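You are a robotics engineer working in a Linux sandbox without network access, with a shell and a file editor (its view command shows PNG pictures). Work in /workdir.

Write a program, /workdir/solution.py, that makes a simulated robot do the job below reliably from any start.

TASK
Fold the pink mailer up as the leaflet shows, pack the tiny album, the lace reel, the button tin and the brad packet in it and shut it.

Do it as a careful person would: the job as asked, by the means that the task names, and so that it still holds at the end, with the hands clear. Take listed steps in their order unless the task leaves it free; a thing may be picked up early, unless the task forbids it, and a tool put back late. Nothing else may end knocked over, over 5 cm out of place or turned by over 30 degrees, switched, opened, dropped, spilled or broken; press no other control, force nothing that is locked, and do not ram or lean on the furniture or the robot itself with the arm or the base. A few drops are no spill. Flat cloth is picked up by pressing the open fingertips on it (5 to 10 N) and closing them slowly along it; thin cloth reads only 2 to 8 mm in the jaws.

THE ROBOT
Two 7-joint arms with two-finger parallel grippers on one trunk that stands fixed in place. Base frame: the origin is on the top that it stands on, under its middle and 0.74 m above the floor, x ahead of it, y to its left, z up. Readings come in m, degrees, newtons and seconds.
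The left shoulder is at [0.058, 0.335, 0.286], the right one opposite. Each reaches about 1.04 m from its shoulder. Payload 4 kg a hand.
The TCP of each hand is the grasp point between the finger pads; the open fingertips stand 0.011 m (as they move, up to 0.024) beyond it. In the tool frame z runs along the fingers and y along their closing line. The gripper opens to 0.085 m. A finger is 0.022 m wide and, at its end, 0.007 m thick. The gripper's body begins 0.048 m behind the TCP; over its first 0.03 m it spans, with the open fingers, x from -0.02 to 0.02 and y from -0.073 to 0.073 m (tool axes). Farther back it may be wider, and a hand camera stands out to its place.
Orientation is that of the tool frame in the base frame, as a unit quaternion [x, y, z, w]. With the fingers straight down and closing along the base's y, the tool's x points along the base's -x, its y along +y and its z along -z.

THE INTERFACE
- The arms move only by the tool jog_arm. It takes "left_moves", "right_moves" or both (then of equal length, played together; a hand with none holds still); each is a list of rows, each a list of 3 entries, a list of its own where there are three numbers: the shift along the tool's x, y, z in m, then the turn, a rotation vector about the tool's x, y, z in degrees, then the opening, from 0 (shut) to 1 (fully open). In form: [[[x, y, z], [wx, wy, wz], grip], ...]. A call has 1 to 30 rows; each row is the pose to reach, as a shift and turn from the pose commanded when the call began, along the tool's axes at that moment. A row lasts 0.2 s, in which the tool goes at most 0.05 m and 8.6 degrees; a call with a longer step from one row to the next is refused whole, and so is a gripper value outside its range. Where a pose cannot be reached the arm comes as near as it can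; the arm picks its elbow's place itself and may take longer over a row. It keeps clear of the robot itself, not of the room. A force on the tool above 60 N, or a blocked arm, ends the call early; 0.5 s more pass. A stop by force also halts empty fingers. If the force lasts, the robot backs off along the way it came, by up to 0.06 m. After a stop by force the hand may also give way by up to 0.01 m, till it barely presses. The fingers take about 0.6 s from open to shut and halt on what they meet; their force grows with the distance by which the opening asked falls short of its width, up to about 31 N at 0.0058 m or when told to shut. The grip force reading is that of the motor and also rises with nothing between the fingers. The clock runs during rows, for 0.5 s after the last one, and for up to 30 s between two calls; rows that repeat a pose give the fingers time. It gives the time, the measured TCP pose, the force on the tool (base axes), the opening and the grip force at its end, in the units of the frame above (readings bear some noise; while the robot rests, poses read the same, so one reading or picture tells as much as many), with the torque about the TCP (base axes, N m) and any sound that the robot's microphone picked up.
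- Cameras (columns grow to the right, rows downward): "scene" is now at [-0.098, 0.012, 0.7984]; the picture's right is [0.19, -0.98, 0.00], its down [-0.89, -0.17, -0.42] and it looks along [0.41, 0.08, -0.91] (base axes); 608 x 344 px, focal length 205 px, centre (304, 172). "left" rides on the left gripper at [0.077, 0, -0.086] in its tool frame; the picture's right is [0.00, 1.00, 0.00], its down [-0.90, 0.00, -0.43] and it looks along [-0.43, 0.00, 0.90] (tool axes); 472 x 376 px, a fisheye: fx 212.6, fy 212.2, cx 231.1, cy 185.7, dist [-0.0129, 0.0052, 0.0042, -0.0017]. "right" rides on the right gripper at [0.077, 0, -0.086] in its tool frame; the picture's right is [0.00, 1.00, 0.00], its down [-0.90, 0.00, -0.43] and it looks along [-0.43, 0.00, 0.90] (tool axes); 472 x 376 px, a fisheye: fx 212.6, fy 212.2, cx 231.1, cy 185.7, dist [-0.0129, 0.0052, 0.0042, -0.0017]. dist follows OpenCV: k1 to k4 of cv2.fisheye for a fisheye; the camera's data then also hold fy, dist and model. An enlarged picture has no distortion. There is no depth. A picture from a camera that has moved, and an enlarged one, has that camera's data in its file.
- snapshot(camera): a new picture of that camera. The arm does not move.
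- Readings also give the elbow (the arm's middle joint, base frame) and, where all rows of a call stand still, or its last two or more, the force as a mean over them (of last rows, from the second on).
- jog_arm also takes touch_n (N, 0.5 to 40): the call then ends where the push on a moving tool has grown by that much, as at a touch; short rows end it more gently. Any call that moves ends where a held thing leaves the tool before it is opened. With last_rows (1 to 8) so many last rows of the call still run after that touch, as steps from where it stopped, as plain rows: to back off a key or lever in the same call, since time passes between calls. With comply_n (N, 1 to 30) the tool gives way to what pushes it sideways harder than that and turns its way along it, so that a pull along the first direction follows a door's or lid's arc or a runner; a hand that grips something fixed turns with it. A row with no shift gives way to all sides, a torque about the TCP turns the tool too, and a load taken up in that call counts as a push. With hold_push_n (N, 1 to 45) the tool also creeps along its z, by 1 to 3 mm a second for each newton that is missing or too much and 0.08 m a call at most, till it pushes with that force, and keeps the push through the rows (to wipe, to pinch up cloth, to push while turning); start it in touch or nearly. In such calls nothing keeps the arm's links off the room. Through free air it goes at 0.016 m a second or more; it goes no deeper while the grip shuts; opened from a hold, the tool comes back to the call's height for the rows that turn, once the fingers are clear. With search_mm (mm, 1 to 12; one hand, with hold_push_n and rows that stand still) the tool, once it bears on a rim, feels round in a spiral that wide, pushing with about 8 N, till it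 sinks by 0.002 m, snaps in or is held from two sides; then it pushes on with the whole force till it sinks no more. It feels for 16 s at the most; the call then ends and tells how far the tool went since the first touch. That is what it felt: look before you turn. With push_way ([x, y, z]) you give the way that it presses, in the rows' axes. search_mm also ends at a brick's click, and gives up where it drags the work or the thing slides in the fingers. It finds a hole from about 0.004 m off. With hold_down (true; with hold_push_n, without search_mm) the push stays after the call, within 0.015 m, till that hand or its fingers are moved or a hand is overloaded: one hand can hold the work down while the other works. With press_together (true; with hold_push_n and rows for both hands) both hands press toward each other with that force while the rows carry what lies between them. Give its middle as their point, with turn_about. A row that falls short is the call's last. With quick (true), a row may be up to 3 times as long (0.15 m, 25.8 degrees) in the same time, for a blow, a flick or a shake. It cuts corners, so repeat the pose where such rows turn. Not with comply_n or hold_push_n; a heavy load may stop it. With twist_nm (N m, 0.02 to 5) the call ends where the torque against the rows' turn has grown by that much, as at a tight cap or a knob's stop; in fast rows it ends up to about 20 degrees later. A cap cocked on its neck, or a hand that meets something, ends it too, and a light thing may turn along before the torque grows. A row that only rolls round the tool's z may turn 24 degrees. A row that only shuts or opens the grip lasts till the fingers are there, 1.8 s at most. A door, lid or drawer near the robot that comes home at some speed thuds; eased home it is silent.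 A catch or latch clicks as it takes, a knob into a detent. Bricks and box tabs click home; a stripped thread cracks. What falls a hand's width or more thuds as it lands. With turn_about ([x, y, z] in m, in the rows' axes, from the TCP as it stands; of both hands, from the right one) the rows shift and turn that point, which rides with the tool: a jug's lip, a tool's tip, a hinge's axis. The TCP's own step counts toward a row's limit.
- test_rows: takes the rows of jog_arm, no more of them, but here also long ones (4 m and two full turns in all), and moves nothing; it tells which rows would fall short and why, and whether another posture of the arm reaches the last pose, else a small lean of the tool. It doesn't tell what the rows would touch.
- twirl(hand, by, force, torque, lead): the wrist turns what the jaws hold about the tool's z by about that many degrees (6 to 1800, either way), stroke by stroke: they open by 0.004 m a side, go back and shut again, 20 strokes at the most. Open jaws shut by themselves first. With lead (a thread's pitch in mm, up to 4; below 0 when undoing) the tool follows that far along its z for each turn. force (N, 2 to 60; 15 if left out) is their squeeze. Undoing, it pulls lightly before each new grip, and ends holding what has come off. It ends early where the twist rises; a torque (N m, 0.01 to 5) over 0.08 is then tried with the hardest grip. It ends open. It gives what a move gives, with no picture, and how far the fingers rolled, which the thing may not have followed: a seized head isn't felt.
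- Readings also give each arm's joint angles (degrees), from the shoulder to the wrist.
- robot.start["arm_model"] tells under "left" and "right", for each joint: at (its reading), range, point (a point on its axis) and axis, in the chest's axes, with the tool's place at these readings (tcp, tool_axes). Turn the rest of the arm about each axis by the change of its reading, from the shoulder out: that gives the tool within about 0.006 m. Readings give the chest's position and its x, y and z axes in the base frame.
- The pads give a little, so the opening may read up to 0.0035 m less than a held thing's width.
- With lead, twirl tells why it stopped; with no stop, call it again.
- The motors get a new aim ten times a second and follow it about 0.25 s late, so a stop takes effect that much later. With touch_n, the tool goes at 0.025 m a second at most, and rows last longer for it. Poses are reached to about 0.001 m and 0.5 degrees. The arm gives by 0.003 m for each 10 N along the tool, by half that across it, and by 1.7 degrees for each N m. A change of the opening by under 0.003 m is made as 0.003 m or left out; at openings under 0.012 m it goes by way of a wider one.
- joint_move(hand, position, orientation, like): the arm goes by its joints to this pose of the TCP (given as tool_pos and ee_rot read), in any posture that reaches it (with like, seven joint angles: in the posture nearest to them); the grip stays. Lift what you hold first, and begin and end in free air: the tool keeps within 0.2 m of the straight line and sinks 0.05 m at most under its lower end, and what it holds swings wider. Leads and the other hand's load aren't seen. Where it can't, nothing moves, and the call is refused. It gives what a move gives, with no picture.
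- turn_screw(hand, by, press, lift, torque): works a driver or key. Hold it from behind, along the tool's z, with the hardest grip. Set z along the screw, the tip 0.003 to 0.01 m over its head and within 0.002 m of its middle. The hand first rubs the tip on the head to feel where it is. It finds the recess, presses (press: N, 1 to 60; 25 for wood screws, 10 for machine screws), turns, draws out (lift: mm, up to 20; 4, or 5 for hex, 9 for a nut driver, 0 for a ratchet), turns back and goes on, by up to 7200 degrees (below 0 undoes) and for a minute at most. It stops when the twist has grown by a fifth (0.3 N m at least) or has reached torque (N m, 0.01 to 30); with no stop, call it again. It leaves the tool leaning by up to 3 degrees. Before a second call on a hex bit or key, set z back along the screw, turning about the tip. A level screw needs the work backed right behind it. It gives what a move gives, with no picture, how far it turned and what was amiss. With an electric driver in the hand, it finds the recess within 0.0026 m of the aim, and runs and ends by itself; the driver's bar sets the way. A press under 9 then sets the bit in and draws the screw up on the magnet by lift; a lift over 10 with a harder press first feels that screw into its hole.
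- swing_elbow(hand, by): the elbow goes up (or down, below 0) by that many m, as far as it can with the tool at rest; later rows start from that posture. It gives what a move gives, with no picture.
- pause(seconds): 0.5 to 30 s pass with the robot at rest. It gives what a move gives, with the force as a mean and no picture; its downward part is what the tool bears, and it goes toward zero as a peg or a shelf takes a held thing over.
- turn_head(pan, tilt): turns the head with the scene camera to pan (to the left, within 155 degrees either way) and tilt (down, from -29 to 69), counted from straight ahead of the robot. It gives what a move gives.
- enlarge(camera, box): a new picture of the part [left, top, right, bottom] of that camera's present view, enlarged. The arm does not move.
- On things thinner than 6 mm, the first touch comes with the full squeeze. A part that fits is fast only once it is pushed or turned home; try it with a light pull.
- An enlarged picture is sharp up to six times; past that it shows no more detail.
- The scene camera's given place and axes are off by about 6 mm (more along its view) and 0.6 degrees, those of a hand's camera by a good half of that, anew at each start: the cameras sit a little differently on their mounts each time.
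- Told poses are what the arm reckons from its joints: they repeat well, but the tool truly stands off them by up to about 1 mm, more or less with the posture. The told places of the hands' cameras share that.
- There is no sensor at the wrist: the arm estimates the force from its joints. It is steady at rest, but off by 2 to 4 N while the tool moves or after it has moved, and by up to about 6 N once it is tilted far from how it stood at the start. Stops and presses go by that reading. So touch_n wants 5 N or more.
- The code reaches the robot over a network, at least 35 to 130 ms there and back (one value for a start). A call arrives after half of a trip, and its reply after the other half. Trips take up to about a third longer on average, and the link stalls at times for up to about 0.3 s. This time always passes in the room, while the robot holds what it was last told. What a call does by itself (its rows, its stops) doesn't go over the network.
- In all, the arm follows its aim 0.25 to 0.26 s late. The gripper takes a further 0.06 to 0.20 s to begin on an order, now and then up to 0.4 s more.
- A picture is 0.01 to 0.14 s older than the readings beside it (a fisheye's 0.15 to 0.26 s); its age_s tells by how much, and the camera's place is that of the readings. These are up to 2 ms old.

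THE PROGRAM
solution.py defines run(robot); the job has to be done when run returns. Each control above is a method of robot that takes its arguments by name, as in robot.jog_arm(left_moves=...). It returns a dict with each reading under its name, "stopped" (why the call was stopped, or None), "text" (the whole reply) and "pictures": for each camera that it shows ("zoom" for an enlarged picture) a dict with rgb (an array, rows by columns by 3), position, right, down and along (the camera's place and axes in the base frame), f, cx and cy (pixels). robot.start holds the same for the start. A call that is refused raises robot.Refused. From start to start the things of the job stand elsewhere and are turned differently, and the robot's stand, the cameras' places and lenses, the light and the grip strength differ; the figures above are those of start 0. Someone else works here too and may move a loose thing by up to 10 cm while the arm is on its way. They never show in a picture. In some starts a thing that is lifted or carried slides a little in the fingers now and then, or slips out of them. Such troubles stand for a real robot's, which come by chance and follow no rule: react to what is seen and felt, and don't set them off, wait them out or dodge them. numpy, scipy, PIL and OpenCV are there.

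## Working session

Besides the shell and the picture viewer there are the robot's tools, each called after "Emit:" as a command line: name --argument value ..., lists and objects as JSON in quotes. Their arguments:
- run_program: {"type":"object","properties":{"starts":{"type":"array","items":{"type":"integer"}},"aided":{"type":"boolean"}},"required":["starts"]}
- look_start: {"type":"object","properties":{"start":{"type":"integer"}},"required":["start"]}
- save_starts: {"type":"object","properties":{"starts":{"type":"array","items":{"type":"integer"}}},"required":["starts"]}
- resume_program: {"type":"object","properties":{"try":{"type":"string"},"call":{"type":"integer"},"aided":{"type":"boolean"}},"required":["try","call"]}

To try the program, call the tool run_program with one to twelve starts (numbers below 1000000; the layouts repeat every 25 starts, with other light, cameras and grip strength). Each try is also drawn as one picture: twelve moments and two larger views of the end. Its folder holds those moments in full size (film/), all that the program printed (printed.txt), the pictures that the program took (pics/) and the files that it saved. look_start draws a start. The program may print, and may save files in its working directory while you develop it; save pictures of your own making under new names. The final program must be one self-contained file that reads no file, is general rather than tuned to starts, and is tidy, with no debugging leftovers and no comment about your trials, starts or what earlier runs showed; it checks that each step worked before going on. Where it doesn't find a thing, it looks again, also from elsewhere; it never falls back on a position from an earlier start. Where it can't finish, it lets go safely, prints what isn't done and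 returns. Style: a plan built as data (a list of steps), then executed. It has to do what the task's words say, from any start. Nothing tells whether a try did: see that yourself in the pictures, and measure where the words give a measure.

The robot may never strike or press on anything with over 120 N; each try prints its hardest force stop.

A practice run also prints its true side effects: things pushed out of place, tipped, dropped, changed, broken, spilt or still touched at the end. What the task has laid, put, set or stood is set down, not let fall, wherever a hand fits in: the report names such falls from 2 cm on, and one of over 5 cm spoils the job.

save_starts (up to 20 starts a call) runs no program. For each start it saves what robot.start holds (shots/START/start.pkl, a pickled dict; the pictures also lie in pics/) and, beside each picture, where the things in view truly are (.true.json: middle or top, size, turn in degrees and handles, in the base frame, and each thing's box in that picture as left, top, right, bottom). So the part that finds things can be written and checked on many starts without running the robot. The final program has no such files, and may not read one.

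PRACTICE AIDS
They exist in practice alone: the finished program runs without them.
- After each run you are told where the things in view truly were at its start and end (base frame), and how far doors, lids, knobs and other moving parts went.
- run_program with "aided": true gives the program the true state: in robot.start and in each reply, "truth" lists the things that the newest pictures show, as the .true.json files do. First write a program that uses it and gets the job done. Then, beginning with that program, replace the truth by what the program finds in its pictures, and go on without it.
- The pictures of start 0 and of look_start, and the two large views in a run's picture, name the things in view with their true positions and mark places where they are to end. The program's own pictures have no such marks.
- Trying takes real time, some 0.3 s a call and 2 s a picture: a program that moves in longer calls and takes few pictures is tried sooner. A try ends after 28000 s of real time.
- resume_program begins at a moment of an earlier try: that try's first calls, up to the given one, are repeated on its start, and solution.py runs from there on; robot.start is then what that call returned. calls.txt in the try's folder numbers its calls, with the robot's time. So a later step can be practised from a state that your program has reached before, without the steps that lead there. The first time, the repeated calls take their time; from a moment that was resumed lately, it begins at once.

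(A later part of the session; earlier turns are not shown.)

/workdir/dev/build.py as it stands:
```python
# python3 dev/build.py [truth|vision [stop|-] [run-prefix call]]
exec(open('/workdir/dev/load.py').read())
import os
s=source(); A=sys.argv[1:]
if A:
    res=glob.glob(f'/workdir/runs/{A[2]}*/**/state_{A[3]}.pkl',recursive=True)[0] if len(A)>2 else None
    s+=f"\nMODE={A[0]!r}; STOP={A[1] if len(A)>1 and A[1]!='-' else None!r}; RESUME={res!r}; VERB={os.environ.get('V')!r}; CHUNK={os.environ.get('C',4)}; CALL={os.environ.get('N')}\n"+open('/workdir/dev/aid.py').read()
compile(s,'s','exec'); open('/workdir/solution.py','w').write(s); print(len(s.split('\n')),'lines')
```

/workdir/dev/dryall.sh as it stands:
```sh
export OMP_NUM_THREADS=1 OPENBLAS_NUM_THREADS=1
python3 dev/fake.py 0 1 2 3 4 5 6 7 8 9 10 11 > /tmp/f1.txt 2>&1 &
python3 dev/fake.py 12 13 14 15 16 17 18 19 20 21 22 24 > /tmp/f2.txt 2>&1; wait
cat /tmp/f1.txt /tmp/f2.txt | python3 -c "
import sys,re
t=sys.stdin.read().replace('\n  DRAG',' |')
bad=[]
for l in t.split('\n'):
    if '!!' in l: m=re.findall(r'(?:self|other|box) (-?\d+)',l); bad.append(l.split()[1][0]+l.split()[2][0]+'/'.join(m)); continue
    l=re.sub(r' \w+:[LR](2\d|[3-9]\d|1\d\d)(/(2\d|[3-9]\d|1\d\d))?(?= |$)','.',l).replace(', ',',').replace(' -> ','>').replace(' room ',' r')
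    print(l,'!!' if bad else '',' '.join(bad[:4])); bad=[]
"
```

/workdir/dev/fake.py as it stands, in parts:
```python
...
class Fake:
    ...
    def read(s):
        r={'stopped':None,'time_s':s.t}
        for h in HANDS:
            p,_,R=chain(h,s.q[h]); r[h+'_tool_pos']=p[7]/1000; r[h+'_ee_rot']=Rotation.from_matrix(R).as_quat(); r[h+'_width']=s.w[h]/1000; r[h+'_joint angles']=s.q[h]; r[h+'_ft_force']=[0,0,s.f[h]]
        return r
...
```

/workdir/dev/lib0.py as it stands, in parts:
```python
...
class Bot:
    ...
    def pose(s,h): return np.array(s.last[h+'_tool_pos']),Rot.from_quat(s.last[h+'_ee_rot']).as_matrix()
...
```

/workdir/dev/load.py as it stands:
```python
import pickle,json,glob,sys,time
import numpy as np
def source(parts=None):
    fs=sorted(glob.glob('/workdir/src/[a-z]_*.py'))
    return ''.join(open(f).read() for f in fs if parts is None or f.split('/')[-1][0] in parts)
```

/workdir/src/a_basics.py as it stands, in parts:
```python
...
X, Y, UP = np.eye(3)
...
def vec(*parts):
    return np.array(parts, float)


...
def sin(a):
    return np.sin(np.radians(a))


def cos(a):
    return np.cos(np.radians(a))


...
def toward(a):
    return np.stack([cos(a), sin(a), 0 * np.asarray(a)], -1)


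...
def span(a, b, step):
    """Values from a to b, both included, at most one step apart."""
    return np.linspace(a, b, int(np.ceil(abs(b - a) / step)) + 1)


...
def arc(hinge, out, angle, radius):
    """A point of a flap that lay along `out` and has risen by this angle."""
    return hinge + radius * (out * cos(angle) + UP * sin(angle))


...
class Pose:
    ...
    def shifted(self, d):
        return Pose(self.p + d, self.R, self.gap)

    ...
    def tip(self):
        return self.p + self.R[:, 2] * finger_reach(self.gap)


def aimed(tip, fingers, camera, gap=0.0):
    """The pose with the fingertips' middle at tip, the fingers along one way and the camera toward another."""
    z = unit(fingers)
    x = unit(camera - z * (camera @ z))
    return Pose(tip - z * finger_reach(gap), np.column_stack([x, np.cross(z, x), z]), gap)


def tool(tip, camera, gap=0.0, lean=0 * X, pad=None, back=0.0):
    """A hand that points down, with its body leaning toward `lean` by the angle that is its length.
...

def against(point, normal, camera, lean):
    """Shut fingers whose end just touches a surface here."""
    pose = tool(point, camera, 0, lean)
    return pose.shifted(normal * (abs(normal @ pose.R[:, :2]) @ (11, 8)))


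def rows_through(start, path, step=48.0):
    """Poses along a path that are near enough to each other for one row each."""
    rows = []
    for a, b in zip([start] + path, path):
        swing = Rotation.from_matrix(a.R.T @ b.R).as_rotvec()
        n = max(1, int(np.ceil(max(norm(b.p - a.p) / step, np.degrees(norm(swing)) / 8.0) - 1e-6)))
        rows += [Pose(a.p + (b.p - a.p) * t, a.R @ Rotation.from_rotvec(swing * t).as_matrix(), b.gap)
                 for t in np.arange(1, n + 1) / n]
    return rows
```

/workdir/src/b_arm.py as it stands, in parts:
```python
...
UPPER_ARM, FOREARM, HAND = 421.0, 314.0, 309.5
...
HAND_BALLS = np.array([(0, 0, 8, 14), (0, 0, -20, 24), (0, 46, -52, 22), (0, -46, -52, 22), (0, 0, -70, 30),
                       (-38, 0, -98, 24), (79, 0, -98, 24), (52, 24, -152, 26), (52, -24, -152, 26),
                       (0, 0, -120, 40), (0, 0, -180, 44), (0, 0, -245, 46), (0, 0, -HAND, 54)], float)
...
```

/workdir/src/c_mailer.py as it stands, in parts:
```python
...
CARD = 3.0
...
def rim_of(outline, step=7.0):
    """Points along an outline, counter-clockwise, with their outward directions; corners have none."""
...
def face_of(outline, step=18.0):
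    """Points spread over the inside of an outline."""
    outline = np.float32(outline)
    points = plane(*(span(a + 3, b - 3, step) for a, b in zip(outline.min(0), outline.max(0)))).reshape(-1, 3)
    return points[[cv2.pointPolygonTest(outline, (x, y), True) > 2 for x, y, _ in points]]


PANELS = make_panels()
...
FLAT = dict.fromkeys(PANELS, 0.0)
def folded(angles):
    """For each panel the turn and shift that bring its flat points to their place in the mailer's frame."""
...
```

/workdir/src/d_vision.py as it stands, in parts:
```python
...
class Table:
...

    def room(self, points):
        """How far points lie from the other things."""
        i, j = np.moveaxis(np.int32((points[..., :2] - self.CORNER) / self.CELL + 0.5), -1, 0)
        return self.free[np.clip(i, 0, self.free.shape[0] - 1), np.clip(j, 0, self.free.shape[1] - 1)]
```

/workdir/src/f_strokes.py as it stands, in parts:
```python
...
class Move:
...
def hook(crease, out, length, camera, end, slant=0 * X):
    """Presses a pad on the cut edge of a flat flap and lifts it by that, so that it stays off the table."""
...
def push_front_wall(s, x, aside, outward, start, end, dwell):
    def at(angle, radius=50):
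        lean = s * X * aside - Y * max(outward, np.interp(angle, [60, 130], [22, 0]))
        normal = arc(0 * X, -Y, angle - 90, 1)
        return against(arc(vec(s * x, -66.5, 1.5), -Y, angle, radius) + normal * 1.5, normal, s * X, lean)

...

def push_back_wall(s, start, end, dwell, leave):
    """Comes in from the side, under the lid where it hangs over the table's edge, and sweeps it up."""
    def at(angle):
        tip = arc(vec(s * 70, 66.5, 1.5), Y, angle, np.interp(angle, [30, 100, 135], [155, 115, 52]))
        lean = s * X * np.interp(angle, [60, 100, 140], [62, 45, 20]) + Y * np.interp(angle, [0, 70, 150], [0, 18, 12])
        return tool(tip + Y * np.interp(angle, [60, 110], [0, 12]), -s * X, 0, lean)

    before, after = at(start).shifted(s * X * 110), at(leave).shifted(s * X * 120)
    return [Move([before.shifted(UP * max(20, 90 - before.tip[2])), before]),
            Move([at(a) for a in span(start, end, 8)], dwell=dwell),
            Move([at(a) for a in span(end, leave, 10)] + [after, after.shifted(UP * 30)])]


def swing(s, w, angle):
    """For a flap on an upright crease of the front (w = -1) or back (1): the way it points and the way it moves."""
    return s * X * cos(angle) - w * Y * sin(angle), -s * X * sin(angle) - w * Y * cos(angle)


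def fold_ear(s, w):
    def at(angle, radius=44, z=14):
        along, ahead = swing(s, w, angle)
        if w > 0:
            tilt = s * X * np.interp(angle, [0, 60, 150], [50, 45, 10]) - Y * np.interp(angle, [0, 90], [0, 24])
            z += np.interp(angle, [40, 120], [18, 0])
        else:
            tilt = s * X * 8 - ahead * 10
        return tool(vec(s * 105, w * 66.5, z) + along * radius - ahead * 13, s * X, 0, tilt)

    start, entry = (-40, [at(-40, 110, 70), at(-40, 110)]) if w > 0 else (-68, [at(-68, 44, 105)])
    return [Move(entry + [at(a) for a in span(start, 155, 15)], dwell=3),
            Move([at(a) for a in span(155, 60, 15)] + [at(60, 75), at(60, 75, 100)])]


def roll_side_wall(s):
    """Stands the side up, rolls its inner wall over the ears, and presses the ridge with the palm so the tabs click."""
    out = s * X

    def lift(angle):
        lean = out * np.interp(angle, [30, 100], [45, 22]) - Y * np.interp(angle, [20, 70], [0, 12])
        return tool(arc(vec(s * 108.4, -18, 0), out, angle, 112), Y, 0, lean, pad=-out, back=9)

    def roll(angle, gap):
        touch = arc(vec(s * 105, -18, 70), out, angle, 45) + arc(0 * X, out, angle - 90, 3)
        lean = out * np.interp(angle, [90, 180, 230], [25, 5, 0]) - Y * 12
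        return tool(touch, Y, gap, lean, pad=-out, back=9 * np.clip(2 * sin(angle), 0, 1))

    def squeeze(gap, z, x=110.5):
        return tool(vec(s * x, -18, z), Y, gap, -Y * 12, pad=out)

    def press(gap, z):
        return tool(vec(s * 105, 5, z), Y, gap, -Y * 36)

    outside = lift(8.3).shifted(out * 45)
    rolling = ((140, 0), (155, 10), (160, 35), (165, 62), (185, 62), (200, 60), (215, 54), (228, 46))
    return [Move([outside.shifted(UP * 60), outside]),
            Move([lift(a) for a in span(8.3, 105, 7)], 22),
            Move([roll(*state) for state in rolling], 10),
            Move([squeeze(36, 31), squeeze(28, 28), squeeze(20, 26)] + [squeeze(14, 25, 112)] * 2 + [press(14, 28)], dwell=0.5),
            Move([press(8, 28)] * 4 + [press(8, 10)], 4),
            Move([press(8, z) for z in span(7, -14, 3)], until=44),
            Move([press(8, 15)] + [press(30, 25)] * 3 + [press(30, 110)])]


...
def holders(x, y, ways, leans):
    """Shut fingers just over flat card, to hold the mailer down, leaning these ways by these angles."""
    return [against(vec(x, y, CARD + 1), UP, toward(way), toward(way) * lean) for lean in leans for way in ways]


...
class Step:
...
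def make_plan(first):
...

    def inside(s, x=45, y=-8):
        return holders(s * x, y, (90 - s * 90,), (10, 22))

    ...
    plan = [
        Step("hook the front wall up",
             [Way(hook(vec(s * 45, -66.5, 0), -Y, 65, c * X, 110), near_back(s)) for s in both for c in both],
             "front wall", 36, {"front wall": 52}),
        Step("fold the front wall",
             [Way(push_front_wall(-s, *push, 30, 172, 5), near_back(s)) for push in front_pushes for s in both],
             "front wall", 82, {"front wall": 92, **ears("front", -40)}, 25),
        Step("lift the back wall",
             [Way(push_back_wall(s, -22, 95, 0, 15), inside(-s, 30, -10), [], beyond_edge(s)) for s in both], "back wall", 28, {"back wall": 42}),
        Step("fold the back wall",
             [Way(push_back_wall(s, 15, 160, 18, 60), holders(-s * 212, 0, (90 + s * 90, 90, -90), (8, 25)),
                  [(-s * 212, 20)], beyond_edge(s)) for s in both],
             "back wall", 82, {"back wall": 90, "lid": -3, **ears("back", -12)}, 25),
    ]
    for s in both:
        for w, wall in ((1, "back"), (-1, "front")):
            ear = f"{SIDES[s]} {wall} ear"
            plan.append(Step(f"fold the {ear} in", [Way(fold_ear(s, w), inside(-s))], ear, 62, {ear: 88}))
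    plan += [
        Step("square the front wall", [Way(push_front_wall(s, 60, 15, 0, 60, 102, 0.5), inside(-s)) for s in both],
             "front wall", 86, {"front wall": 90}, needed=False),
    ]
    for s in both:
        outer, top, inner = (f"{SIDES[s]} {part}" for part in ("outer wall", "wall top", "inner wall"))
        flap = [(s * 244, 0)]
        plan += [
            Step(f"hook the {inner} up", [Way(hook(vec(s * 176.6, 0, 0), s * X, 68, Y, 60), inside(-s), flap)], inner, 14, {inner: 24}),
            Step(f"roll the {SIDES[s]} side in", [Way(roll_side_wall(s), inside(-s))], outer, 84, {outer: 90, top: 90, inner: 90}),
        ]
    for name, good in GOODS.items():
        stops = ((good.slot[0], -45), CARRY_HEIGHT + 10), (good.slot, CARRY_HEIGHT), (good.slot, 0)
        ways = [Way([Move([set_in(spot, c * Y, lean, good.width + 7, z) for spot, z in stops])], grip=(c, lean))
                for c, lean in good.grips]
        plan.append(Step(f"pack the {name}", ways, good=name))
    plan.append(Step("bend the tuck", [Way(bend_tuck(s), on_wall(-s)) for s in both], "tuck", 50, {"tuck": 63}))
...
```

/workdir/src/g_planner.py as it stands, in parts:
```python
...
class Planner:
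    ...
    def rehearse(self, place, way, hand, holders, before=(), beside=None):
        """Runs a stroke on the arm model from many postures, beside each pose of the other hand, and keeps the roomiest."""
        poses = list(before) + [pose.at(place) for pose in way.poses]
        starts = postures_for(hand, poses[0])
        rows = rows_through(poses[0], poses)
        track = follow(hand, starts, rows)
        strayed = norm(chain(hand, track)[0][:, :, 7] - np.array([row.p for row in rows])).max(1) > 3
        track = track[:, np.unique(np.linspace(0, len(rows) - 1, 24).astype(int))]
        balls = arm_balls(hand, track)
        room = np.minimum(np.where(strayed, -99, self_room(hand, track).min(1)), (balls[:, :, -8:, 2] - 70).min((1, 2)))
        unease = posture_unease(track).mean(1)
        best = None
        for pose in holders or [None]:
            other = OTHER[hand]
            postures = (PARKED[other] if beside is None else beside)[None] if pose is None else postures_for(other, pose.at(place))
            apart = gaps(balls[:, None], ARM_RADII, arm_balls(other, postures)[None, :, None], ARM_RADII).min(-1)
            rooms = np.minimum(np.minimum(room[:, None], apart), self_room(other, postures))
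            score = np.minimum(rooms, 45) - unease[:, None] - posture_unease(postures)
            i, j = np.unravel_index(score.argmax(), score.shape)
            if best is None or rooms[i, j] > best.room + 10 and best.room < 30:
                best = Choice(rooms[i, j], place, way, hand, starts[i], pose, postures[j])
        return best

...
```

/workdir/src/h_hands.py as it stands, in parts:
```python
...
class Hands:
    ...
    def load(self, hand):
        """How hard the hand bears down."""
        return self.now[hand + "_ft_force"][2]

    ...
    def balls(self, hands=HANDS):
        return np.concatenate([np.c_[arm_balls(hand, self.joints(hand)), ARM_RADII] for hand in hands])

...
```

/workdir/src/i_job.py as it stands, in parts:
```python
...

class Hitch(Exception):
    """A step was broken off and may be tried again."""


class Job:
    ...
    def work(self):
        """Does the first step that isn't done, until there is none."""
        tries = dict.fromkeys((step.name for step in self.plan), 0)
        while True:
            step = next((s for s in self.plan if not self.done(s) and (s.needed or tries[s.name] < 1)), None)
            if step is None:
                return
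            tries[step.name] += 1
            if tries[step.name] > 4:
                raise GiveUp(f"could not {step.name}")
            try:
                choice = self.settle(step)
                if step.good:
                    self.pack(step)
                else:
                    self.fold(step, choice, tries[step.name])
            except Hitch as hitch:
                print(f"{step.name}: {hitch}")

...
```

Emit:
run_program --starts '[20,3]' --aided true

```text
start 20: the program ran to its end; ended at 513 s after 296 calls; force stops 1, the hardest at 64 N; side effects: none; picture: runs/077_start20/film.png
truly, at the start (base frame, m): pink mailer middle [0.36, -0.261, 0.002], turned 118.0 degrees; tiny album middle [0.319, 0.209, 0.014], turned -99.0 degrees; pink mailer inside top [0.357, -0.263, 0.003], turned 118.0 degrees; lace reel middle [0.302, 0.126, 0.014], turned -102.0 degrees; button tin middle [0.221, 0.229, 0.014], turned -110.0 degrees; brad packet middle [0.205, 0.149, 0.013], turned -106.0 degrees; pink mailer front wall middle [0.448, -0.214, 0.002], turned to 0.0 degrees (shut 90.0, open 0.0); pink mailer left front ear middle [0.51, -0.334, 0.002], turned to -0.0 degrees (shut 90.0, open 0.0); pink mailer right front ear middle [0.383, -0.096, 0.002], turned to -0.0 degrees (shut 90.0, open 0.0); pink mailer left outer wall middle [0.427, -0.385, 0.002], turned to 0.0 degrees (shut 90.0, open 0.0); pink mailer left wall top middle [0.443, -0.417, 0.002], turned to 0.0 degrees (shut 90.0, open 0.0); pink mailer right outer wall middle [0.294, -0.136, 0.002], turned to 0.0 degrees (shut 90.0, open 0.0); pink mailer left inner wall middle [0.46, -0.448, 0.002], turned to 0.0 degrees (shut 90.0, open 0.0); pink mailer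 back wall middle [0.273, -0.307, 0.002], turned to -0.0 degrees (shut 90.0, open 0.0); pink mailer right wall top middle [0.277, -0.105, 0.002], turned to 0.0 degrees (shut 90.0, open 0.0); wooden goods platter middle [0.262, 0.18, 0.005], turned -102.0 degrees
truly, at the end (base frame, m): pink mailer middle [0.465, -0.329, 0.002], turned -97.0 degrees; tiny album middle [0.319, 0.209, 0.014], turned -99.0 degrees; pink mailer inside top [0.469, -0.33, 0.003], turned -97.0 degrees; lace reel middle [0.302, 0.126, 0.014], turned -102.0 degrees; button tin middle [0.221, 0.229, 0.014], turned -110.0 degrees; brad packet middle [0.205, 0.149, 0.013], turned -106.0 degrees; pink mailer tuck flap middle [0.579, -0.344, 0.22], turned to -0.7 degrees (shut 90.0, open 0.0); pink mailer right lid wing middle [0.543, -0.462, 0.13], turned to 0.0 degrees (shut 90.0, open 0.0); pink mailer lid middle [0.558, -0.341, 0.128], turned to -0.6 degrees (shut 90.0, open 0.0); pink mailer left lid wing middle [0.553, -0.229, 0.134], turned to 56.2 degrees (shut 90.0, open 0.0); pink mailer right back ear middle [0.495, -0.449, 0.038], turned to 70.2 degrees (shut 90.0, open 0.0); pink mailer right front ear middle [0.414, -0.435, 0.032], turned to 76.3 degrees (shut 90.0, open 0.0); pink mailer front wall middle [0.4, -0.321, 0.034], turned to 91.9 degrees (shut 90.0, open 0.0); pink mailer back wall middle [0.537, -0.339, 0.033], turned to 77.8 degrees (shut 90.0, open 0.0); pink mailer right outer wall middle [0.446, -0.469, 0.002], turned to 0.0 degrees (shut 90.0, open 0.0); pink mailer right wall top middle [0.442, -0.504, 0.002], turned to -0.2 degrees (shut 90.0, open 0.0)
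truly, parts that move: pink mailer front wall turns from 90 (shut) to 0 (open) degrees: 0 at the start, 0 to 159.6 on the way, 91.9 at the end; pink mailer left front ear turns from 90 (shut) to 0 (open) degrees: -0 at the start, -73.1 to 153.8 on the way, 87.9 at the end; pink mailer right front ear turns from 90 (shut) to 0 (open) degrees: -0 at the start, -73.1 to 157.2 on the way, 76.3 at the end; pink mailer left outer wall turns from 90 (shut) to 0 (open) degrees: 0 at the start, -0.1 to 90.4 on the way, 12.1 at the end; pink mailer left wall top turns from 90 (shut) to 0 (open) degrees: 0 at the start, 0 to 15.1 on the way, 2.9 at the end; pink mailer right outer wall turns from 90 (shut) to 0 (open) degrees: 0 at the start, -0.3 to 0.5 on the way, 0 at the end; pink mailer left inner wall turns from 90 (shut) to 0 (open) degrees: 0 at the start, 0 to 133.9 on the way, 76.4 at the end; pink mailer back wall turns from 90 (shut) to 0 (open) degrees: -0 at the start, -0.3 to 146.8 on the way, 77.8 at the end
be=70
      248 m6.3 F [-2, 3, 0] err [-1, 0, 0] w 30 box [-1, -5, 1] fw=92 bw=78 lfe=88 lbe=70 low=12 liw=76 lw=56 rfe=76 rbe=70
#206 t=462 rlsi L37 w0 -> 69 moved [-5, 2, 1] fw=92 bw=78 lfe=88 rfe=76 rbe=70
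      254 m0.0 F [-2, 0, -2] err [-1, 0, 1] w 0 box [0, 0, 0] fw=92 bw=78 low=12 lwt=3 liw=76 rfe=76 rbe=70
      256 m1.0 F [-2, 2, -1] err [0, 0, 1] w 0 box [0, 0, 0] fw=92 bw=78 lfe=88 low=12 lwt=3 liw=76 rfe=76 rbe=70
      258 m1.3 F [0, 1, -1] err [0, 1, 0] w 0 box [0, 0, 0] fw=92 bw=78 lfe=88 lbe=70 low=12 lwt=3 liw=76 rfe=76 rbe=70
      260 m1.6 F [-3, 1, 0] err [0, 0, 0] w 0 box [0, 0, 0] fw=92 bw=78 lfe=88 lbe=70 low=12 lwt=3 liw=76 rfe=76 rbe=70
      262 m1.9 F [-3, 2, -1] err [-1, 1, 0] w 0 box [0, 0, 0] fw=92 bw=78 lfe=88 lbe=70 lwt=3 liw=76 lw=56 rfe=76 rbe=70
      264 m1.12 F [-1, 0, 0] err [0, 0, 1] w 0 box [0, 0, 0] fw=92 bw=78 lfe=88 lbe=70 low=12 liw=76 lw=56 rfe=76 rbe=70
      266 m2.0 F [-1, 0, -1] err [0, 0, 0] w 35 box [0, 0, 0] fw=92 bw=78 lfe=88 lbe=70 low=12 liw=76 lw=56 rfe=76 rbe=70
      268 m2.3 F [-2, 2, -1] err [-1, -1, 0] w 62 box [0, 0, 0] fw=92 bw=78 lfe=88 lbe=70 low=12 lwt=3 liw=76 rfe=76 rbe=70
      270 m2.6 F [-1, 0, 0] err [-1, 0, 0] w 46 box [0, 0, 0] fw=92 bw=78 lfe=88 lbe=70 low=12 lwt=3 liw=76 rfe=76 rbe=70
      272 m3.0 F [-1, 2, 0] err [-1, 0, 0] w 20 box [0, 0, 0] fw=92 bw=78 lfe=88 lbe=70 low=12 lwt=3 liw=76 rfe=76 rbe=70
      275 m3.3 F [-3, 3, 0] err [0, 0, 0] w 14 box [0, 0, 0] fw=92 bw=78 lfe=88 lbe=70 low=12 lwt=3 liw=76 rfe=76 rbe=70
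      277 m4.0 F [-3, 3, 0] err [-1, 0, 0] w 8 box [0, 0, 0] fw=92 bw=78 lfe=88 lbe=70 low=12 lwt=3 liw=76 rfe=76 rbe=70
      279 m4.3 F [-2, 3, 3] err [0, 0, 1] w 8 box [0, 0, 0] fw=92 bw=78 lfe=88 lbe=70 low=12 lwt=3 liw=76 rfe=76 rbe=70
      288 m5.0 F [-12, -7, 36] err [2, 0, 24] w 9 box [1, 0, 0] fw=92 bw=78 lfe=88 lbe=70 low=9 lwt=3 liw=76 rfe=76 rbe=70
      290 m6.0 F [-3, 3, 0] err [-1, 0, 0] w 30 box [-2, 0, 0] fw=92 bw=78 lfe=88 lbe=69 low=12 lwt=3 liw=76 rfe=76 rbe=70
      292 m6.3 F [-3, 2, 2] err [-1, 0, 0] w 30 box [-2, 0, 0] fw=92 bw=78 lfe=88 lbe=70 low=12 liw=76 lw=56 rfe=76 rbe=70
#250 t=509 rlsi L37 w0 -> 69 moved [0, 2, 0] fw=92 bw=78 lfe=88 rfe=76 rbe=70
Stopped: could not roll the left side in.
Not done: roll the left side in; hook the right inner wall up; roll the right side in; pack the tiny album; pack the lace reel; pack the button tin; pack the brad packet; bend the tuck; fold the left wing in; fold the right wing in; shut the lid

start 3: the program ran to its end; ended at 394 s after 178 calls; force stops 1, the hardest at 63 N; side effects: swap box left inner is still touched; picture: runs/077_start3/film.png
truly, at the start (base frame, m): pink mailer middle [0.372, -0.248, 0.002], turned 125.0 degrees; tiny album middle [0.276, 0.124, 0.014], turned -154.0 degrees; pink mailer inside top [0.369, -0.25, 0.003], turned 125.0 degrees; lace reel middle [0.197, 0.091, 0.014], turned -157.0 degrees; button tin middle [0.237, 0.216, 0.014], turned -165.0 degrees; brad packet middle [0.161, 0.184, 0.013], turned -161.0 degrees; pink mailer front wall middle [0.454, -0.191, 0.002], turned to 0.0 degrees (shut 90.0, open 0.0); pink mailer left front ear middle [0.53, -0.303, 0.002], turned to -0.0 degrees (shut 90.0, open 0.0); pink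 mailer left outer wall middle [0.453, -0.364, 0.002], turned to 0.0 degrees (shut 90.0, open 0.0); pink mailer left wall top middle [0.473, -0.393, 0.002], turned to 0.0 degrees (shut 90.0, open 0.0); pink mailer right front ear middle [0.376, -0.081, 0.002], turned to -0.0 degrees (shut 90.0, open 0.0); pink mailer left inner wall middle [0.494, -0.422, 0.002], turned to 0.0 degrees (shut 90.0, open 0.0); wooden goods platter middle [0.219, 0.154, 0.005], turned -157.0 degrees; pink mailer right outer wall middle [0.292, -0.132, 0.002], turned to 0.0 degrees (shut 90.0, open 0.0); pink mailer back wall middle [0.291, -0.304, 0.002], turned to -0.0 degrees (shut 90.0, open 0.0); pink mailer left back ear middle [0.369, -0.414, 0.002], turned to 0.0 degrees (shut 90.0, open 0.0)
truly, at the end (base frame, m): pink mailer middle [0.471, -0.31, 0.002], turned -88.0 degrees; tiny album middle [0.276, 0.124, 0.014], turned -154.0 degrees; pink mailer inside top [0.475, -0.31, 0.003], turned -88.0 degrees; lace reel middle [0.197, 0.091, 0.014], turned -157.0 degrees; button tin middle [0.237, 0.216, 0.014], turned -165.0 degrees; brad packet middle [0.161, 0.184, 0.013], turned -161.0 degrees; pink mailer right front ear middle [0.435, -0.42, 0.035], turned to 81.9 degrees (shut 90.0, open 0.0); pink mailer left wall top middle [0.468, -0.197, 0.07], turned to 7.7 degrees (shut 90.0, open 0.0); pink mailer left inner wall middle [0.469, -0.229, 0.067], turned to 97.0 degrees (shut 90.0, open 0.0); pink mailer left front ear middle [0.429, -0.206, 0.035], turned to 89.1 degrees (shut 90.0, open 0.0); pink mailer right outer wall middle [0.476, -0.451, 0.002], turned to 0.1 degrees (shut 90.0, open 0.0); pink mailer left outer wall middle [0.468, -0.199, 0.034], turned to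 85.6 degrees (shut 90.0, open 0.0); pink mailer right back ear middle [0.521, -0.423, 0.038], turned to 70.8 degrees (shut 90.0, open 0.0); pink mailer left back ear middle [0.513, -0.21, 0.039], turned to 101.5 degrees (shut 90.0, open 0.0); pink mailer front wall middle [0.402, -0.312, 0.034], turned to 85.1 degrees (shut 90.0, open 0.0); pink mailer right wall top middle [0.477, -0.487, 0.002], turned to -0.2 degrees (shut 90.0, open 0.0)
truly, parts that move: pink mailer front wall turns from 90 (shut) to 0 (open) degrees: 0 at the start, 0 to 160.1 on the way, 85.1 at the end; pink mailer left front ear turns from 90 (shut) to 0 (open) degrees: -0 at the start, -74.5 to 155.7 on the way, 89.1 at the end; pink mailer left outer wall turns from 90 (shut) to 0 (open) degrees: 0 at the start, 0 to 90.4 on the way, 85.6 at the end; pink mailer left wall top turns from 90 (shut) to 0 (open) degrees: 0 at the start, 0 to 14.1 on the way, 7.7 at the end; pink mailer right front ear turns from 90 (shut) to 0 (open) degrees: -0 at the start, -74.5 to 157.2 on the way, 81.9 at the end; pink mailer left inner wall turns from 90 (shut) to 0 (open) degrees: 0 at the start, 0 to 110.8 on the way, 97 at the end; pink mailer right outer wall turns from 90 (shut) to 0 (open) degrees: 0 at the start, 0 to 0.6 on the way, 0.1 at the end; pink mailer back wall turns from 90 (shut) to 0 (open) degrees: -0 at the start, -0.1 to 145.8 on the way, 75.2 at the end
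=-40
#73 t=240 fbw L47 w0 -> 90 moved [-1, 0, 1] lbe=-10 lw=19 rfe=-40 rbe=-10
#94 t=279 flbei L35 w0 -> 88 moved [-5, -4, 4] bw=66 lbe=88 rfe=-40 rbe=-10
#108 t=294 flfei L41 w0 -> 89 moved [0, 1, 0] bw=66 lbe=88 lw=56 rfe=-40 rbe=-10
#113 t=320 frbei R18 w0 -> 86 moved [2, -1, 0] bw=80 lbe=88 rbe=86
#125 t=334 frfei R29 w0 -> 90 moved [1, -1, 0] bw=80 lbe=88 rbe=71
#130 t=363 hliwu L92 w0 -> 23 moved [1, 0, 0] bw=80 liw=23 lw=55 rbe=71
      150 m0.0 F [-1, 0, 1] err [0, 0, -1] w 0 box [0, 0, 0] fw=89 bw=80 liw=23 rfe=90 rbe=71
      152 m1.0 F [-2, 1, -1] err [0, 1, 0] w 0 box [0, 0, 0] fw=89 bw=80 lfe=89 low=10 lwt=5 liw=33 rfe=90 rbe=71
      154 m1.3 F [-2, 1, 1] err [0, 0, 0] w 0 box [0, 0, 0] fw=89 bw=80 lfe=89 low=20 lwt=9 liw=44 rfe=90 rbe=71
      156 m1.6 F [-3, 0, 1] err [-1, -1, -1] w 0 box [0, 0, 0] fw=89 bw=80 lfe=89 low=37 lwt=10 liw=48 lw=55 rfe=90 rbe=71
      158 m1.9 F [-5, 0, 2] err [-1, -1, 1] w 0 box [0, 0, 0] fw=89 bw=77 lfe=89 low=58 lwt=11 liw=48 lw=69 rfe=90 rbe=71
      160 m1.12 F [-4, 1, 4] err [-1, 0, 1] w 0 box [0, 0, 0] fw=89 bw=74 lfe=89 low=78 lwt=11 liw=49 lw=125 rfe=90 rbe=71
      162 m2.0 F [-2, -3, 3] err [1, 0, 1] w 35 box [0, 0, 0] fw=89 bw=71 lfe=89 lbe=88 low=87 lwt=13 liw=65 rfe=90 rbe=71
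      164 m2.3 F [-1, -2, 9] err [2, 0, 6] w 60 box [0, 0, 0] fw=89 bw=71 lfe=90 lbe=91 low=90 lwt=8 liw=96 rfe=90 rbe=71
      166 m2.6 F [1, -2, 23] err [10, 0, 22] w 48 box [0, 0, 0] fw=89 bw=71 lfe=90 lbe=90 low=90 lwt=8 liw=101 rfe=90 rbe=71
      168 m3.0 F [2, -3, 37] err [13, 0, 33] w 44 box [0, 0, 0] fw=89 bw=72 lfe=90 lbe=90 low=90 lwt=6 liw=104 rfe=90 rbe=71
      171 m3.3 F [-3, -22, 38] err [17, -17, 31] w 42 box [1, 4, -2] fw=89 bw=73 lfe=90 lbe=90 low=90 lwt=9 liw=107 rfe=90 rbe=71
      173 m4.0 F [-2, -20, 37] err [16, -16, 30] w 42 box [1, 4, -2] fw=89 bw=74 lfe=90 lbe=90 low=90 lwt=10 liw=108 rfe=90 rbe=71
   stopped 174 jog_arm stopped in row 6 (left hand): the force on the tool passed its limit at 63 N (the readings are from after the stop); the commanded pose is now the measured one
      176 m4.3 F [2, -12, 32] err [15, -7, 45] w 39 box [1, 13, -1] fw=89 bw=75 lfe=90 lbe=90 low=90 lwt=14 liw=111 rfe=90 rbe=71
#145 t=394 rlsi L37 w0 -> 86 moved [22, 34, -3] fw=85 lbe=102 low=86 lwt=8 liw=97 rfe=82 rbe=71
roll the left side in: stopped in row 6 (left hand): the force on the tool passed its limit at 63 N (the readings are from after the stop); the commanded pose is now the measured one
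stopped for the test
```

```bash
cd /workdir; stat -c '%y %n' runs/077_start20/state_18.pkl runs/077_start20/log.pkl runs/077_start3/state_18.pkl runs/077_start3/log.pkl runs/077*/pics/0[01]*zoom.png | cut -c1-20,36-; python3 - <<'EOF'
p='src/f_strokes.py'; s=open(p).read()
a=s.index('def push_back_wall'); b=s.index('def swing(')
s=s[:a]+'''def push_back_wall(s, start, end, dwell, leave):
    """Comes in from the side, under the lid where it hangs over the table's edge, and sweeps it up clear of the wing."""
    def at(angle):
        up, back = arc(0 * X, Y, angle, 1), arc(0 * X, Y, angle - 90, 1)
        rise, tilt = np.interp(angle, [0, 45, 100, 150], [0, 18, 35, 20]), np.interp(angle, [0, 45, 90, 150], [-22, 10, 25, 62])
        body = (s * X * cos(rise) + up * sin(rise)) * cos(tilt) + back * sin(tilt)
        touch = vec(s * 80, 66.5, 1.5) + up * np.interp(angle, [25, 90, 125], [155, 100, 52]) + back * 1.5
        return touching(aimed(touch, -body, back), back)

    before, after = at(start).shifted(s * X * 100), at(leave).shifted(s * X * 100)
    return [Move([before.shifted(UP * max(20, 60 - before.tip[2])), before]),
            Move([at(a) for a in span(start, end, 8)], dwell=dwell),
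            Move([at(a) for a in span(end, leave, 10)] + [after, after.shifted(UP * 30 + s * X * 20)])]


'''+s[b:]
a=s.index('def fold_ear'); b=s.index('def roll_side_wall')
s=s[:a]+'''def fold_ear(s, w):
    """The hand turns with the ear, so that its flat side passes the lid and the other ear."""
    def at(angle, radius=42, z=14):
        along, ahead = swing(s, w, angle)
        if w > 0:
            lean = s * X * np.interp(angle, [0, 60, 150], [45, 40, 16]) - Y * np.interp(angle, [0, 90, 150], [0, 10, 20])
            z += np.interp(angle, [40, 120], [18, 0])
        else:
            lean = s * X * 8 - ahead * 10
        camera = swing(s, 1, np.interp(angle, [0, 90], [0, 90]))[0]
        return touching(tool(vec(s * 105, w * 66.5, z) + along * radius - ahead * 2, camera, 0, lean), -ahead)

    start, entry = (-40, [at(-40, 110, 70), at(-40, 110)]) if w > 0 else (-68, [at(-68, 42, 105)])
    return [Move(entry + [at(a) for a in span(start, 155, 15)], dwell=3),
            Move([at(a) for a in span(155, 60, 15)] + [at(60, 42, 60), at(60, 60, 100)])]


'''+s[b:]
a=s.index('def roll_side_wall'); b=s.index('    outside = lift(8.3)')
r=s[a:b].replace(', Y, 0, lean',', -Y, 0, lean').replace('touch, Y, gap','touch, -Y, gap').replace('z), Y, gap','z), -Y, gap').replace('[0, 12]','[0, 6]').replace('Y * 12','Y * 6')
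s=s[:a]+r+s[b:]
s=s.replace("s * X, 68, Y, 60)","s * X, 68, -Y, 60)").replace("push_back_wall(s, 15, 160, 18, 60)","push_back_wall(s, 10, 158, 22, 60)").replace("push_back_wall(s, -22, 95, 0, 15)","push_back_wall(s, -18, 100, 0, 15)")
s=s.replace("return against(arc(vec(s * x, -66.5, 1.5), -Y, angle, radius) + normal * 1.5, normal, s * X, lean)","return touching(tool(arc(vec(s * x, -66.5, 1.5), -Y, angle, radius) + normal * 1.5, s * X, 0, lean), normal)")
s=s.replace("[against(vec(x, y, CARD + 1), UP, toward(way), toward(way) * lean) for","[touching(tool(vec(x, y, CARD + 1), toward(way), 0, toward(way) * lean), UP) for")
s=s.replace("def inside(s, x=45, y=-8)","def inside(s, x=52, y=-12)")
open(p,'w').write(s)
p='src/a_basics.py'; s=open(p).read()
a=s.index('def against'); b=s.index('def rows_through')
s=s[:a]+'''def touching(pose, normal):
    """Draws shut fingers back from a surface through their tips' middle, till they just touch it."""
    return pose.shifted(normal * (abs(normal @ pose.R[:, :2]) @ (11, 8)))


'''+s[b:]
open(p,'w').write(s)
EOF
cat > dev/clear.py <<'EOF'
exec(open('/workdir/dev/load.py').read()); exec(source())
def hand_pts(p):
    B=HAND_BALLS[1:].copy(); g=p.gap/2
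    f=np.array([(x,sg*(g+w),z,r) for sg in (-1,1) for x in(-6,6) for z,w,r in((18,4,5),(8,4,5),(-2,4,5),(-14,10,8),(-28,20,10))],float)
    B=np.r_[B[1:],f]; return p.p+B[:,:3]@p.R.T,B[:,3]
def dense(angles,name):
    R,t=folded(angles)[name]; return np.r_[face_of(PANELS[name][3],5),rim_of(PANELS[name][3],3)[0]]@R.T+t
def check(moves,angles,names,label,var=None):
    poses=[p for m in moves for p in m.poses]; o=label+':'
    for n in names:
        T=cKDTree(dense(angles,n)); d=[]
        for p in poses:
            c,r=hand_pts(p); x=T.query(c)[0]-r-1.5; d.append((x.min(),x.argmin()))
        i=int(np.argmin([v[0] for v in d])); o+=f' {n} {d[i][0]:.0f}@{i}/{len(poses)}b{d[i][1]};'
    print(o)
if __name__=='__main__':
  for wing in (0,15):
    A=dict(FLAT); A.update({'front wall':91,'back wall':90,'right wing':wing,'right front ear':-40})
    check(fold_ear(1,1),A,['lid','right wing','front wall','right front ear','floor','right outer wall'],'back ear')
    A['right back ear']=88
    check(fold_ear(1,-1),A,['lid','right wing','front wall','right back ear'],'front ear')
    A['right front ear']=88
    check(hook(vec(176.6,0,0),X,68,-Y,60),A,['lid','right wing','right back ear'],'hook')
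    check(roll_side_wall(1),A,['lid','right wing','front wall','back wall','tuck'],'roll')
    for h in holders(52,-12,(0,),(10,22)): check([Move([h,h.shifted(UP*50),h.shifted(UP*100)])],A,['lid','front wall','right back ear'],'holder')
  ps=push_back_wall(1,-18,158,0,60)[1].poses
  for a,p in list(zip(span(-18,158,8),ps))[::2]:
    A=dict(FLAT); A.update({'front wall':91,'back wall':a}); check([Move([p])],A,['right wing','lid','right back ear'],f'{a:.0f} wrist {(p.p-p.R[:,2]*HAND).round()}')
EOF
python3 dev/clear.py
```

```text
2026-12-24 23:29:37. runs/077_start20/state_18.pkl
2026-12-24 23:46:14. runs/077_start20/log.pkl
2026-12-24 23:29:35. runs/077_start3/state_18.pkl
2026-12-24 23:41:28. runs/077_start3/log.pkl
1970-01-01 00:00:00. runs/077_start20/pics/007_zoom.png
1970-01-01 00:00:00. runs/077_start20/pics/011_zoom.png
1970-01-01 00:00:00. runs/077_start20/pics/015_zoom.png
1970-01-01 00:00:00. runs/077_start20/pics/018_zoom.png
1970-01-01 00:00:00. runs/077_start3/pics/007_zoom.png
1970-01-01 00:00:00. runs/077_start3/pics/011_zoom.png
1970-01-01 00:00:00. runs/077_start3/pics/015_zoom.png
1970-01-01 00:00:00. runs/077_start3/pics/018_zoom.png
back ear: lid 12@15/26b3; right wing 8@20/26b3; front wall 8@15/26b4; right front ear 10@15/26b4; floor 8@18/26b16; right outer wall 10@19/26b16;
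front ear: lid 17@18/27b3; right wing 15@19/27b3; front wall 3@1/27b1; right back ear 9@19/27b14;
hook: lid 61@17/22b0; right wing 31@17/22b3; right back ear 49@17/22b21;
roll: lid 33@21/49b3; right wing 33@21/49b3; front wall -16@42/49b2; back wall 53@45/49b21; tuck 34@18/49b3;
holder: lid 9@0/3b1; front wall -7@0/3b0; right back ear 21@0/3b1;
holder: lid 9@2/3b1; front wall -9@0/3b0; right back ear 7@0/3b1;
back ear: lid 12@15/26b3; right wing -6@12/26b3; front wall 8@15/26b4; right front ear 10@15/26b4; floor 8@18/26b16; right outer wall 10@19/26b16;
front ear: lid 17@18/27b3; right wing 6@20/27b3; front wall 3@1/27b1; right back ear 9@19/27b14;
hook: lid 61@17/22b0; right wing 27@17/22b3; right back ear 49@17/22b21;
roll: lid 33@21/49b3; right wing 29@20/49b3; front wall -16@42/49b2; back wall 53@45/49b21; tuck 34@18/49b3;
holder: lid 9@0/3b1; front wall -7@0/3b0; right back ear 21@0/3b1;
holder: lid 9@2/3b1; front wall -9@0/3b0; right back ear 7@0/3b1;
-18 wrist [389. 249.  61.]: right wing -8@0/1b30; lid -4@0/1b12; right back ear 28@0/1b0;
-2 wrist [389. 225. 109.]: right wing -8@0/1b30; lid -4@0/1b12; right back ear 28@0/1b0;
14 wrist [405. 234. 102.]: right wing -15@0/1b0; lid -3@0/1b22; right back ear 34@0/1b0;
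30 wrist [406. 261. 104.]: right wing -10@0/1b2; lid -0@0/1b12; right back ear 42@0/1b0;
46 wrist [391. 285. 124.]: right wing 1@0/1b2; lid 1@0/1b11; right back ear 42@0/1b0;
62 wrist [375. 274. 175.]: right wing 4@0/1b22; lid 2@0/1b21; right back ear 40@0/1b0;
78 wrist [354. 248. 226.]: right wing 5@0/1b21; lid 2@0/1b11; right back ear 38@0/1b0;
94 wrist [328. 213. 269.]: right wing 5@0/1b21; lid 2@0/1b11; right back ear 30@0/1b21;
110 wrist [305. 193. 274.]: right wing 5@0/1b21; lid 3@0/1b21; right back ear 14@0/1b21;
126 wrist [282. 180. 276.]: right wing 10@0/1b11; lid 4@0/1b11; right back ear 12@0/1b21;
142 wrist [248. 148. 303.]: right wing 10@0/1b11; lid 5@0/1b11; right back ear 12@0/1b21;
158 wrist [227.  81. 320.]: right wing 10@0/1b11; lid 5@0/1b11; right back ear 12@0/1b21;
```

```bash
cd /workdir; sed -i 's/def inside(s, x=52, y=-12)/def inside(s, x=52, y=-8)/' src/f_strokes.py; sed -i 's/if tries\[step.name\] > 4:/if tries[step.name] > MAX_TRIES:/; s/^class Hitch(Exception):/MAX_TRIES = 4\n\n\nclass Hitch(Exception):/' src/i_job.py; sed -i "s/CALL={os.environ.get('N')}/CALL={os.environ.get('N')}; MAX_TRIES={os.environ.get('T',2)}/" dev/build.py; python3 dev/fake.py 20 13 1 3 | cut -c1-200; V=roll C=8 python3 dev/build.py truth
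```

```text
20 [360, -261, 118] edge 542 cpu 10+6 sim 66 flights 13 hfwu:R9 ffw:L47 FAIL no place was found from which to lift the back wall
13 [298, -162, 100] edge 494 cpu 8+6 sim 65 flights 12 hfwu:L26 ffw:R41 FAIL no place was found from which to lift the back wall
1 [270, -137, 56] edge 442 cpu 7+5 sim 66 flights 10 hfwu:R25 ffw:R34 FAIL no place was found from which to lift the back wall
3 [372, -248, 125] edge 542 cpu 9+7 sim 65 flights 13 hfwu:R9 ffw:L63 FAIL no place was found from which to lift the back wall
1749 lines
```

```bash
cd /workdir; python3 - <<'EOF'
p='src/g_planner.py'; s=open(p).read()
s=s.replace("(balls[:, :, -8:, 2] - 70).min((1, 2)))","(self.table.clearance(balls[:, :, -8:]) - 70).min((1, 2)))")
open(p,'w').write(s)
p='src/d_vision.py'; s=open(p).read()
s=s.replace('''    def room(self, points):''','''    def clearance(self, points):
        """How far points lie over the table or beside it."""
        return np.hypot(np.maximum(points[..., 2], 0), np.minimum(self.inside(points), 0))

    def room(self, points):''')
open(p,'w').write(s)
EOF
bash dev/dryall.sh
```

```text
0 [312,-195,128] edge 492 cpu 9+13 sim 570 flights 96 hfwu:L9.  | r-1/0 n2 r27>[403,-279,-90].....  | r-1/0 n2 r52>[423,-379,-80].... rrsi:R14... packet:R16/93...  | r1/0 n2 r54>[423,-279,-120].  
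1 [270,-137,56] edge 442 cpu 7+16 sim 650 flights 115..  | l1/-22 n2 r27>[352,-360,-90].....  | r1/22 n2 r52>[371,-460,-90]..  | r1/22 n2 r51>[372,-420,-100]..  | r-1/22 n2 r36>[372,60,-80]......  | l1/0 n2 r36>[372,-220,-80]..  | l1/0 n2 r54>[372,-220,-120].  
2 [346,-187,83] edge 492 cpu 8+12 sim 575 flights 98..  | r1/0 n5 r20>[403,-280,-90].....  | r-1/0 n2 r52>[423,-380,-80].... rrsi:R14... packet:R16/120...  | r1/0 n2 r54>[423,-540,-80].  
3 [372,-248,125] edge 542 cpu 10+14 sim 571 flights 91 hfwu:R9.  | r-1/0 n2 r27>[452,-158,-90]..... frfei:R5...  | r1/0 n2 r65>[451,142,-90].........  
4 [289,-185,80] edge 443 cpu 7+16 sim 649 flights 118..  | r1/22 n3 r14>[351,-361,-90].....  | r1/22 n2 r52>[371,-461,-90]..  | r1/22 n2 r51>[371,-421,-100]..  | r1/22 n2 r34>[231,-461,-80] rrsi:R13  | r1/22 n2 r38>[372,-261,-80].......  | l1/0 n3 r54>[372,-261,-130]. !! fl17/32/-2 fl106/110/-1 fl44/46/-3
5 [250,-165,53] edge 442 cpu 7+16 sim 650 flights 116..  | l1/-22 n2 r27>[352,-360,-90].....  | r1/22 n2 r52>[372,-460,-90]..  | r1/22 n2 r51>[372,-400,-100]..  | r-1/22 n2 r49>[372,60,-80]......  | l1/0 n2 r49>[372,-220,-80]..  | l1/0 n2 r54>[372,-220,-120].  
6 [204,-138,143] edge 442 cpu 7+17 sim 640 flights 104..  | r-1/22 n2 r24>[358,-334,-89].....  | r1/22 n2 r52>[380,-454,-89]..  | r1/0 n2 r51>[379,-434,-99] rlsi:L6.  | r1/0 n3 r49>[371,66,-79]......  | r1/0 n2 r53>[374,-114,-99].  | r1/0 n2 r25>[370,106,-79].. !! jl-4/41/99
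7 [244,-297,88] edge 442 cpu 7+17 sim 630 flights 107 hfwu:R9.  | r1/22 n2 r27>[353,-359,-90].....  | r1/22 n2 r52>[373,-459,-90]..  | r1/22 n2 r51>[373,-419,-110]..  | r-1/0 n3 r32>[372,-39,-40].....  | l1/0 n2 r32>[372,-239,-80]...  | l1/0 n2 r54>[372,-219,-120].  
8 [255,-185,75] edge 493 cpu 9+13 sim 561 flights 88..  | r1/0 n5 r20>[404,-259,-90].....  | r1/0 n2 r52>[424,-379,-80].... rrsi:R14... packet:R16/141...  | r1/0 n2 r54>[424,-279,-120].  
9 [273,-261,69] edge 440 cpu 7+15 sim 636 flights 114..  | r1/22 n2 r27>[350,-360,-90].....  | r1/22 n2 r52>[370,-460,-90]..  | r1/22 n2 r51>[370,-420,-100]..  | r1/0 n3 r25>[370,-40,-40] rrsi:R19....  | l1/0 n2 r25>[370,-240,-80]...  | l1/0 n2 r54>[370,-220,-120]. !! fr133/171/-7 fr133/171/-7 fl67/370/-13 fl67/370/-13
10 [200,-165,-176] edge 442 cpu 6+16 sim 635 flights 110. ffw:L10  | l1/-22 n3 r18>[354,-358,-90].....  | r1/22 n2 r52>[375,-458,-90]..  | r1/0 n2 r51>[374,-438,-100] rlsi:L1.  | r1/22 n2 r40>[235,-459,-80] rrsi:R13  | r1/22 n2 r40>[374,-278,-90].......  | r-1/22 n2 r54>[373,-258,-130]. !! jl-1/41/99 jl-10/39/99 fl17/35/-2 fl15/38/-1
11 [169,-81,37] edge 342 cpu 4+15 sim 637 flights 97. ffw:R13  | l1/0 n2 r25>[319,-36,-105]...  | r-1/0 n4 r21>[404,49,-135].  | r-1/0 n3 r28>[503,120,-125]...  | r-1/0 n2 r27>[390,7,-135]. hriwu:L1  | r-1/0 n2 r40>[432,106,-95].........  
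12 [299,-174,65] edge 492 cpu 8+13 sim 579 flights 94..  | r1/0 n7 r15>[400,-282,-90].....  | r-1/0 n2 r52>[420,-383,-80].... rrsi:R13... packet:R15/106...  | r1/0 n3 r54>[419,-543,-80].  
13 [298,-162,100] edge 494 cpu 9+14 sim 594 flights 101..  | r-1/0 n2 r27>[402,-284,-91].....  | r-1/0 n2 r52>[421,-384,-81].... rrsi:R13... packet:R15/81...  | r1/0 n2 r54>[419,-544,-81].  
14 [213,-74,62] edge 340 cpu 4+13 sim 643 flights 106..  | l1/0 n3 r22>[332,-23,-105]...  | r-1/0 n4 r15>[403,48,-135].  | r-1/0 n2 r28>[488,104,-115]...  | r-1/0 n2 r29>[389,5,-135]. hriwu:L2  | r-1/0 n2 r30>[432,104,-95].........  
15 [322,-129,98] edge 541 cpu 9+13 sim 590 flights 94..  | r-1/0 n2 r14>[432,-158,-90].....  | r1/0 n2 r30>[472,-318,-80].... rrsi:R16.......  | r1/0 n2 r54>[472,-298,-110].  
16 [317,-195,88] edge 442 cpu 6+15 sim 644 flights 116..  | r1/22 n3 r20>[350,-362,-90].....  | r1/22 n2 r52>[370,-462,-90]..  | r1/22 n2 r51>[370,-422,-100]..  | r1/0 n3 r32>[372,-62,-40] rrsi:R17....  | l1/0 n2 r32>[371,-222,-80]...  | l1/0 n2 r54>[371,-222,-120]. !! fl101/288/-16 fl101/288/-16
17 [257,-251,97] edge 441 cpu 7+17 sim 649 flights 112..  | r1/22 n3 r27>[351,-360,-90].....  | r1/22 n2 r52>[371,-460,-90]..  | r1/22 n2 r51>[371,-420,-100]..  | r-1/22 n2 r27>[371,60,-80]......  | r-1/0 n2 r25>[371,200,-100]..  | r-1/0 n2 r25>[371,180,-70].  
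18 [254,-181,-27] edge 392 cpu 4+2 sim 15 flights 6 FAIL no place was found from which to hook the front wall up  
19 [214,-178,79] edge 442 cpu 7+17 sim 637 flights 114 hfwu:R9.  | r1/0 n3 r27>[353,-419,-90].....  | r1/22 n2 r52>[373,-459,-90]..  | r1/0 n2 r51>[373,-439,-100] rlsi:L0.  | r1/0 n3 r40>[372,-59,-40] rrsi:R18....  | l1/0 n2 r40>[372,-259,-90]...  | l1/0 n2 r54>[372,-259,-130]. !! jl-2/41/99 jl-11/38/99
20 [360,-261,118] edge 542 cpu 9+14 sim 564 flights 88 hfwu:R9.  | r-1/0 n2 r27>[453,-159,-90]..... frfei:R5...  | r1/0 n2 r30>[472,161,-90].........  
21 [358,-247,144] edge 539 cpu 10+13 sim 563 flights 92..  | r-1/0 n2 r47>[432,-256,-89].....  | r1/0 n2 r52>[472,-315,-79].... rrsi:R16.......  | r1/0 n2 r54>[472,-295,-109].  
22 [245,-171,112] edge 442 cpu 7+17 sim 652 flights 111 hfwu:R9.  | r-1/22 n2 r27>[354,-338,-90].....  | r1/22 n2 r52>[375,-457,-90]..  | r1/0 n2 r51>[375,-437,-100] rlsi:L1.  | r1/0 n3 r30>[372,-37,-40].....  | l1/0 n2 r30>[374,-257,-90]...  | l1/0 n2 r54>[374,-257,-130]. !! jl-1/41/99 jl-9/39/99 fl48/430/-13 fl119/430/-13
24 [205,-105,106] edge 444 cpu 7+17 sim 657 flights 120 hfwu:R7.  | r1/0 n4 r20>[354,-420,-90].....  | r1/22 n2 r52>[374,-460,-90]..  | r1/22 n2 r51>[374,-400,-100]..  | r-1/22 n2 r30>[374,20,-90] rrsi:R17.....  | l1/0 n2 r30>[374,-260,-90]..  | l1/0 n2 r54>[374,-260,-130].  
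  
```

```bash
cd /workdir; V=roll C=8 python3 dev/build.py truth
```

```text
1753 lines
```

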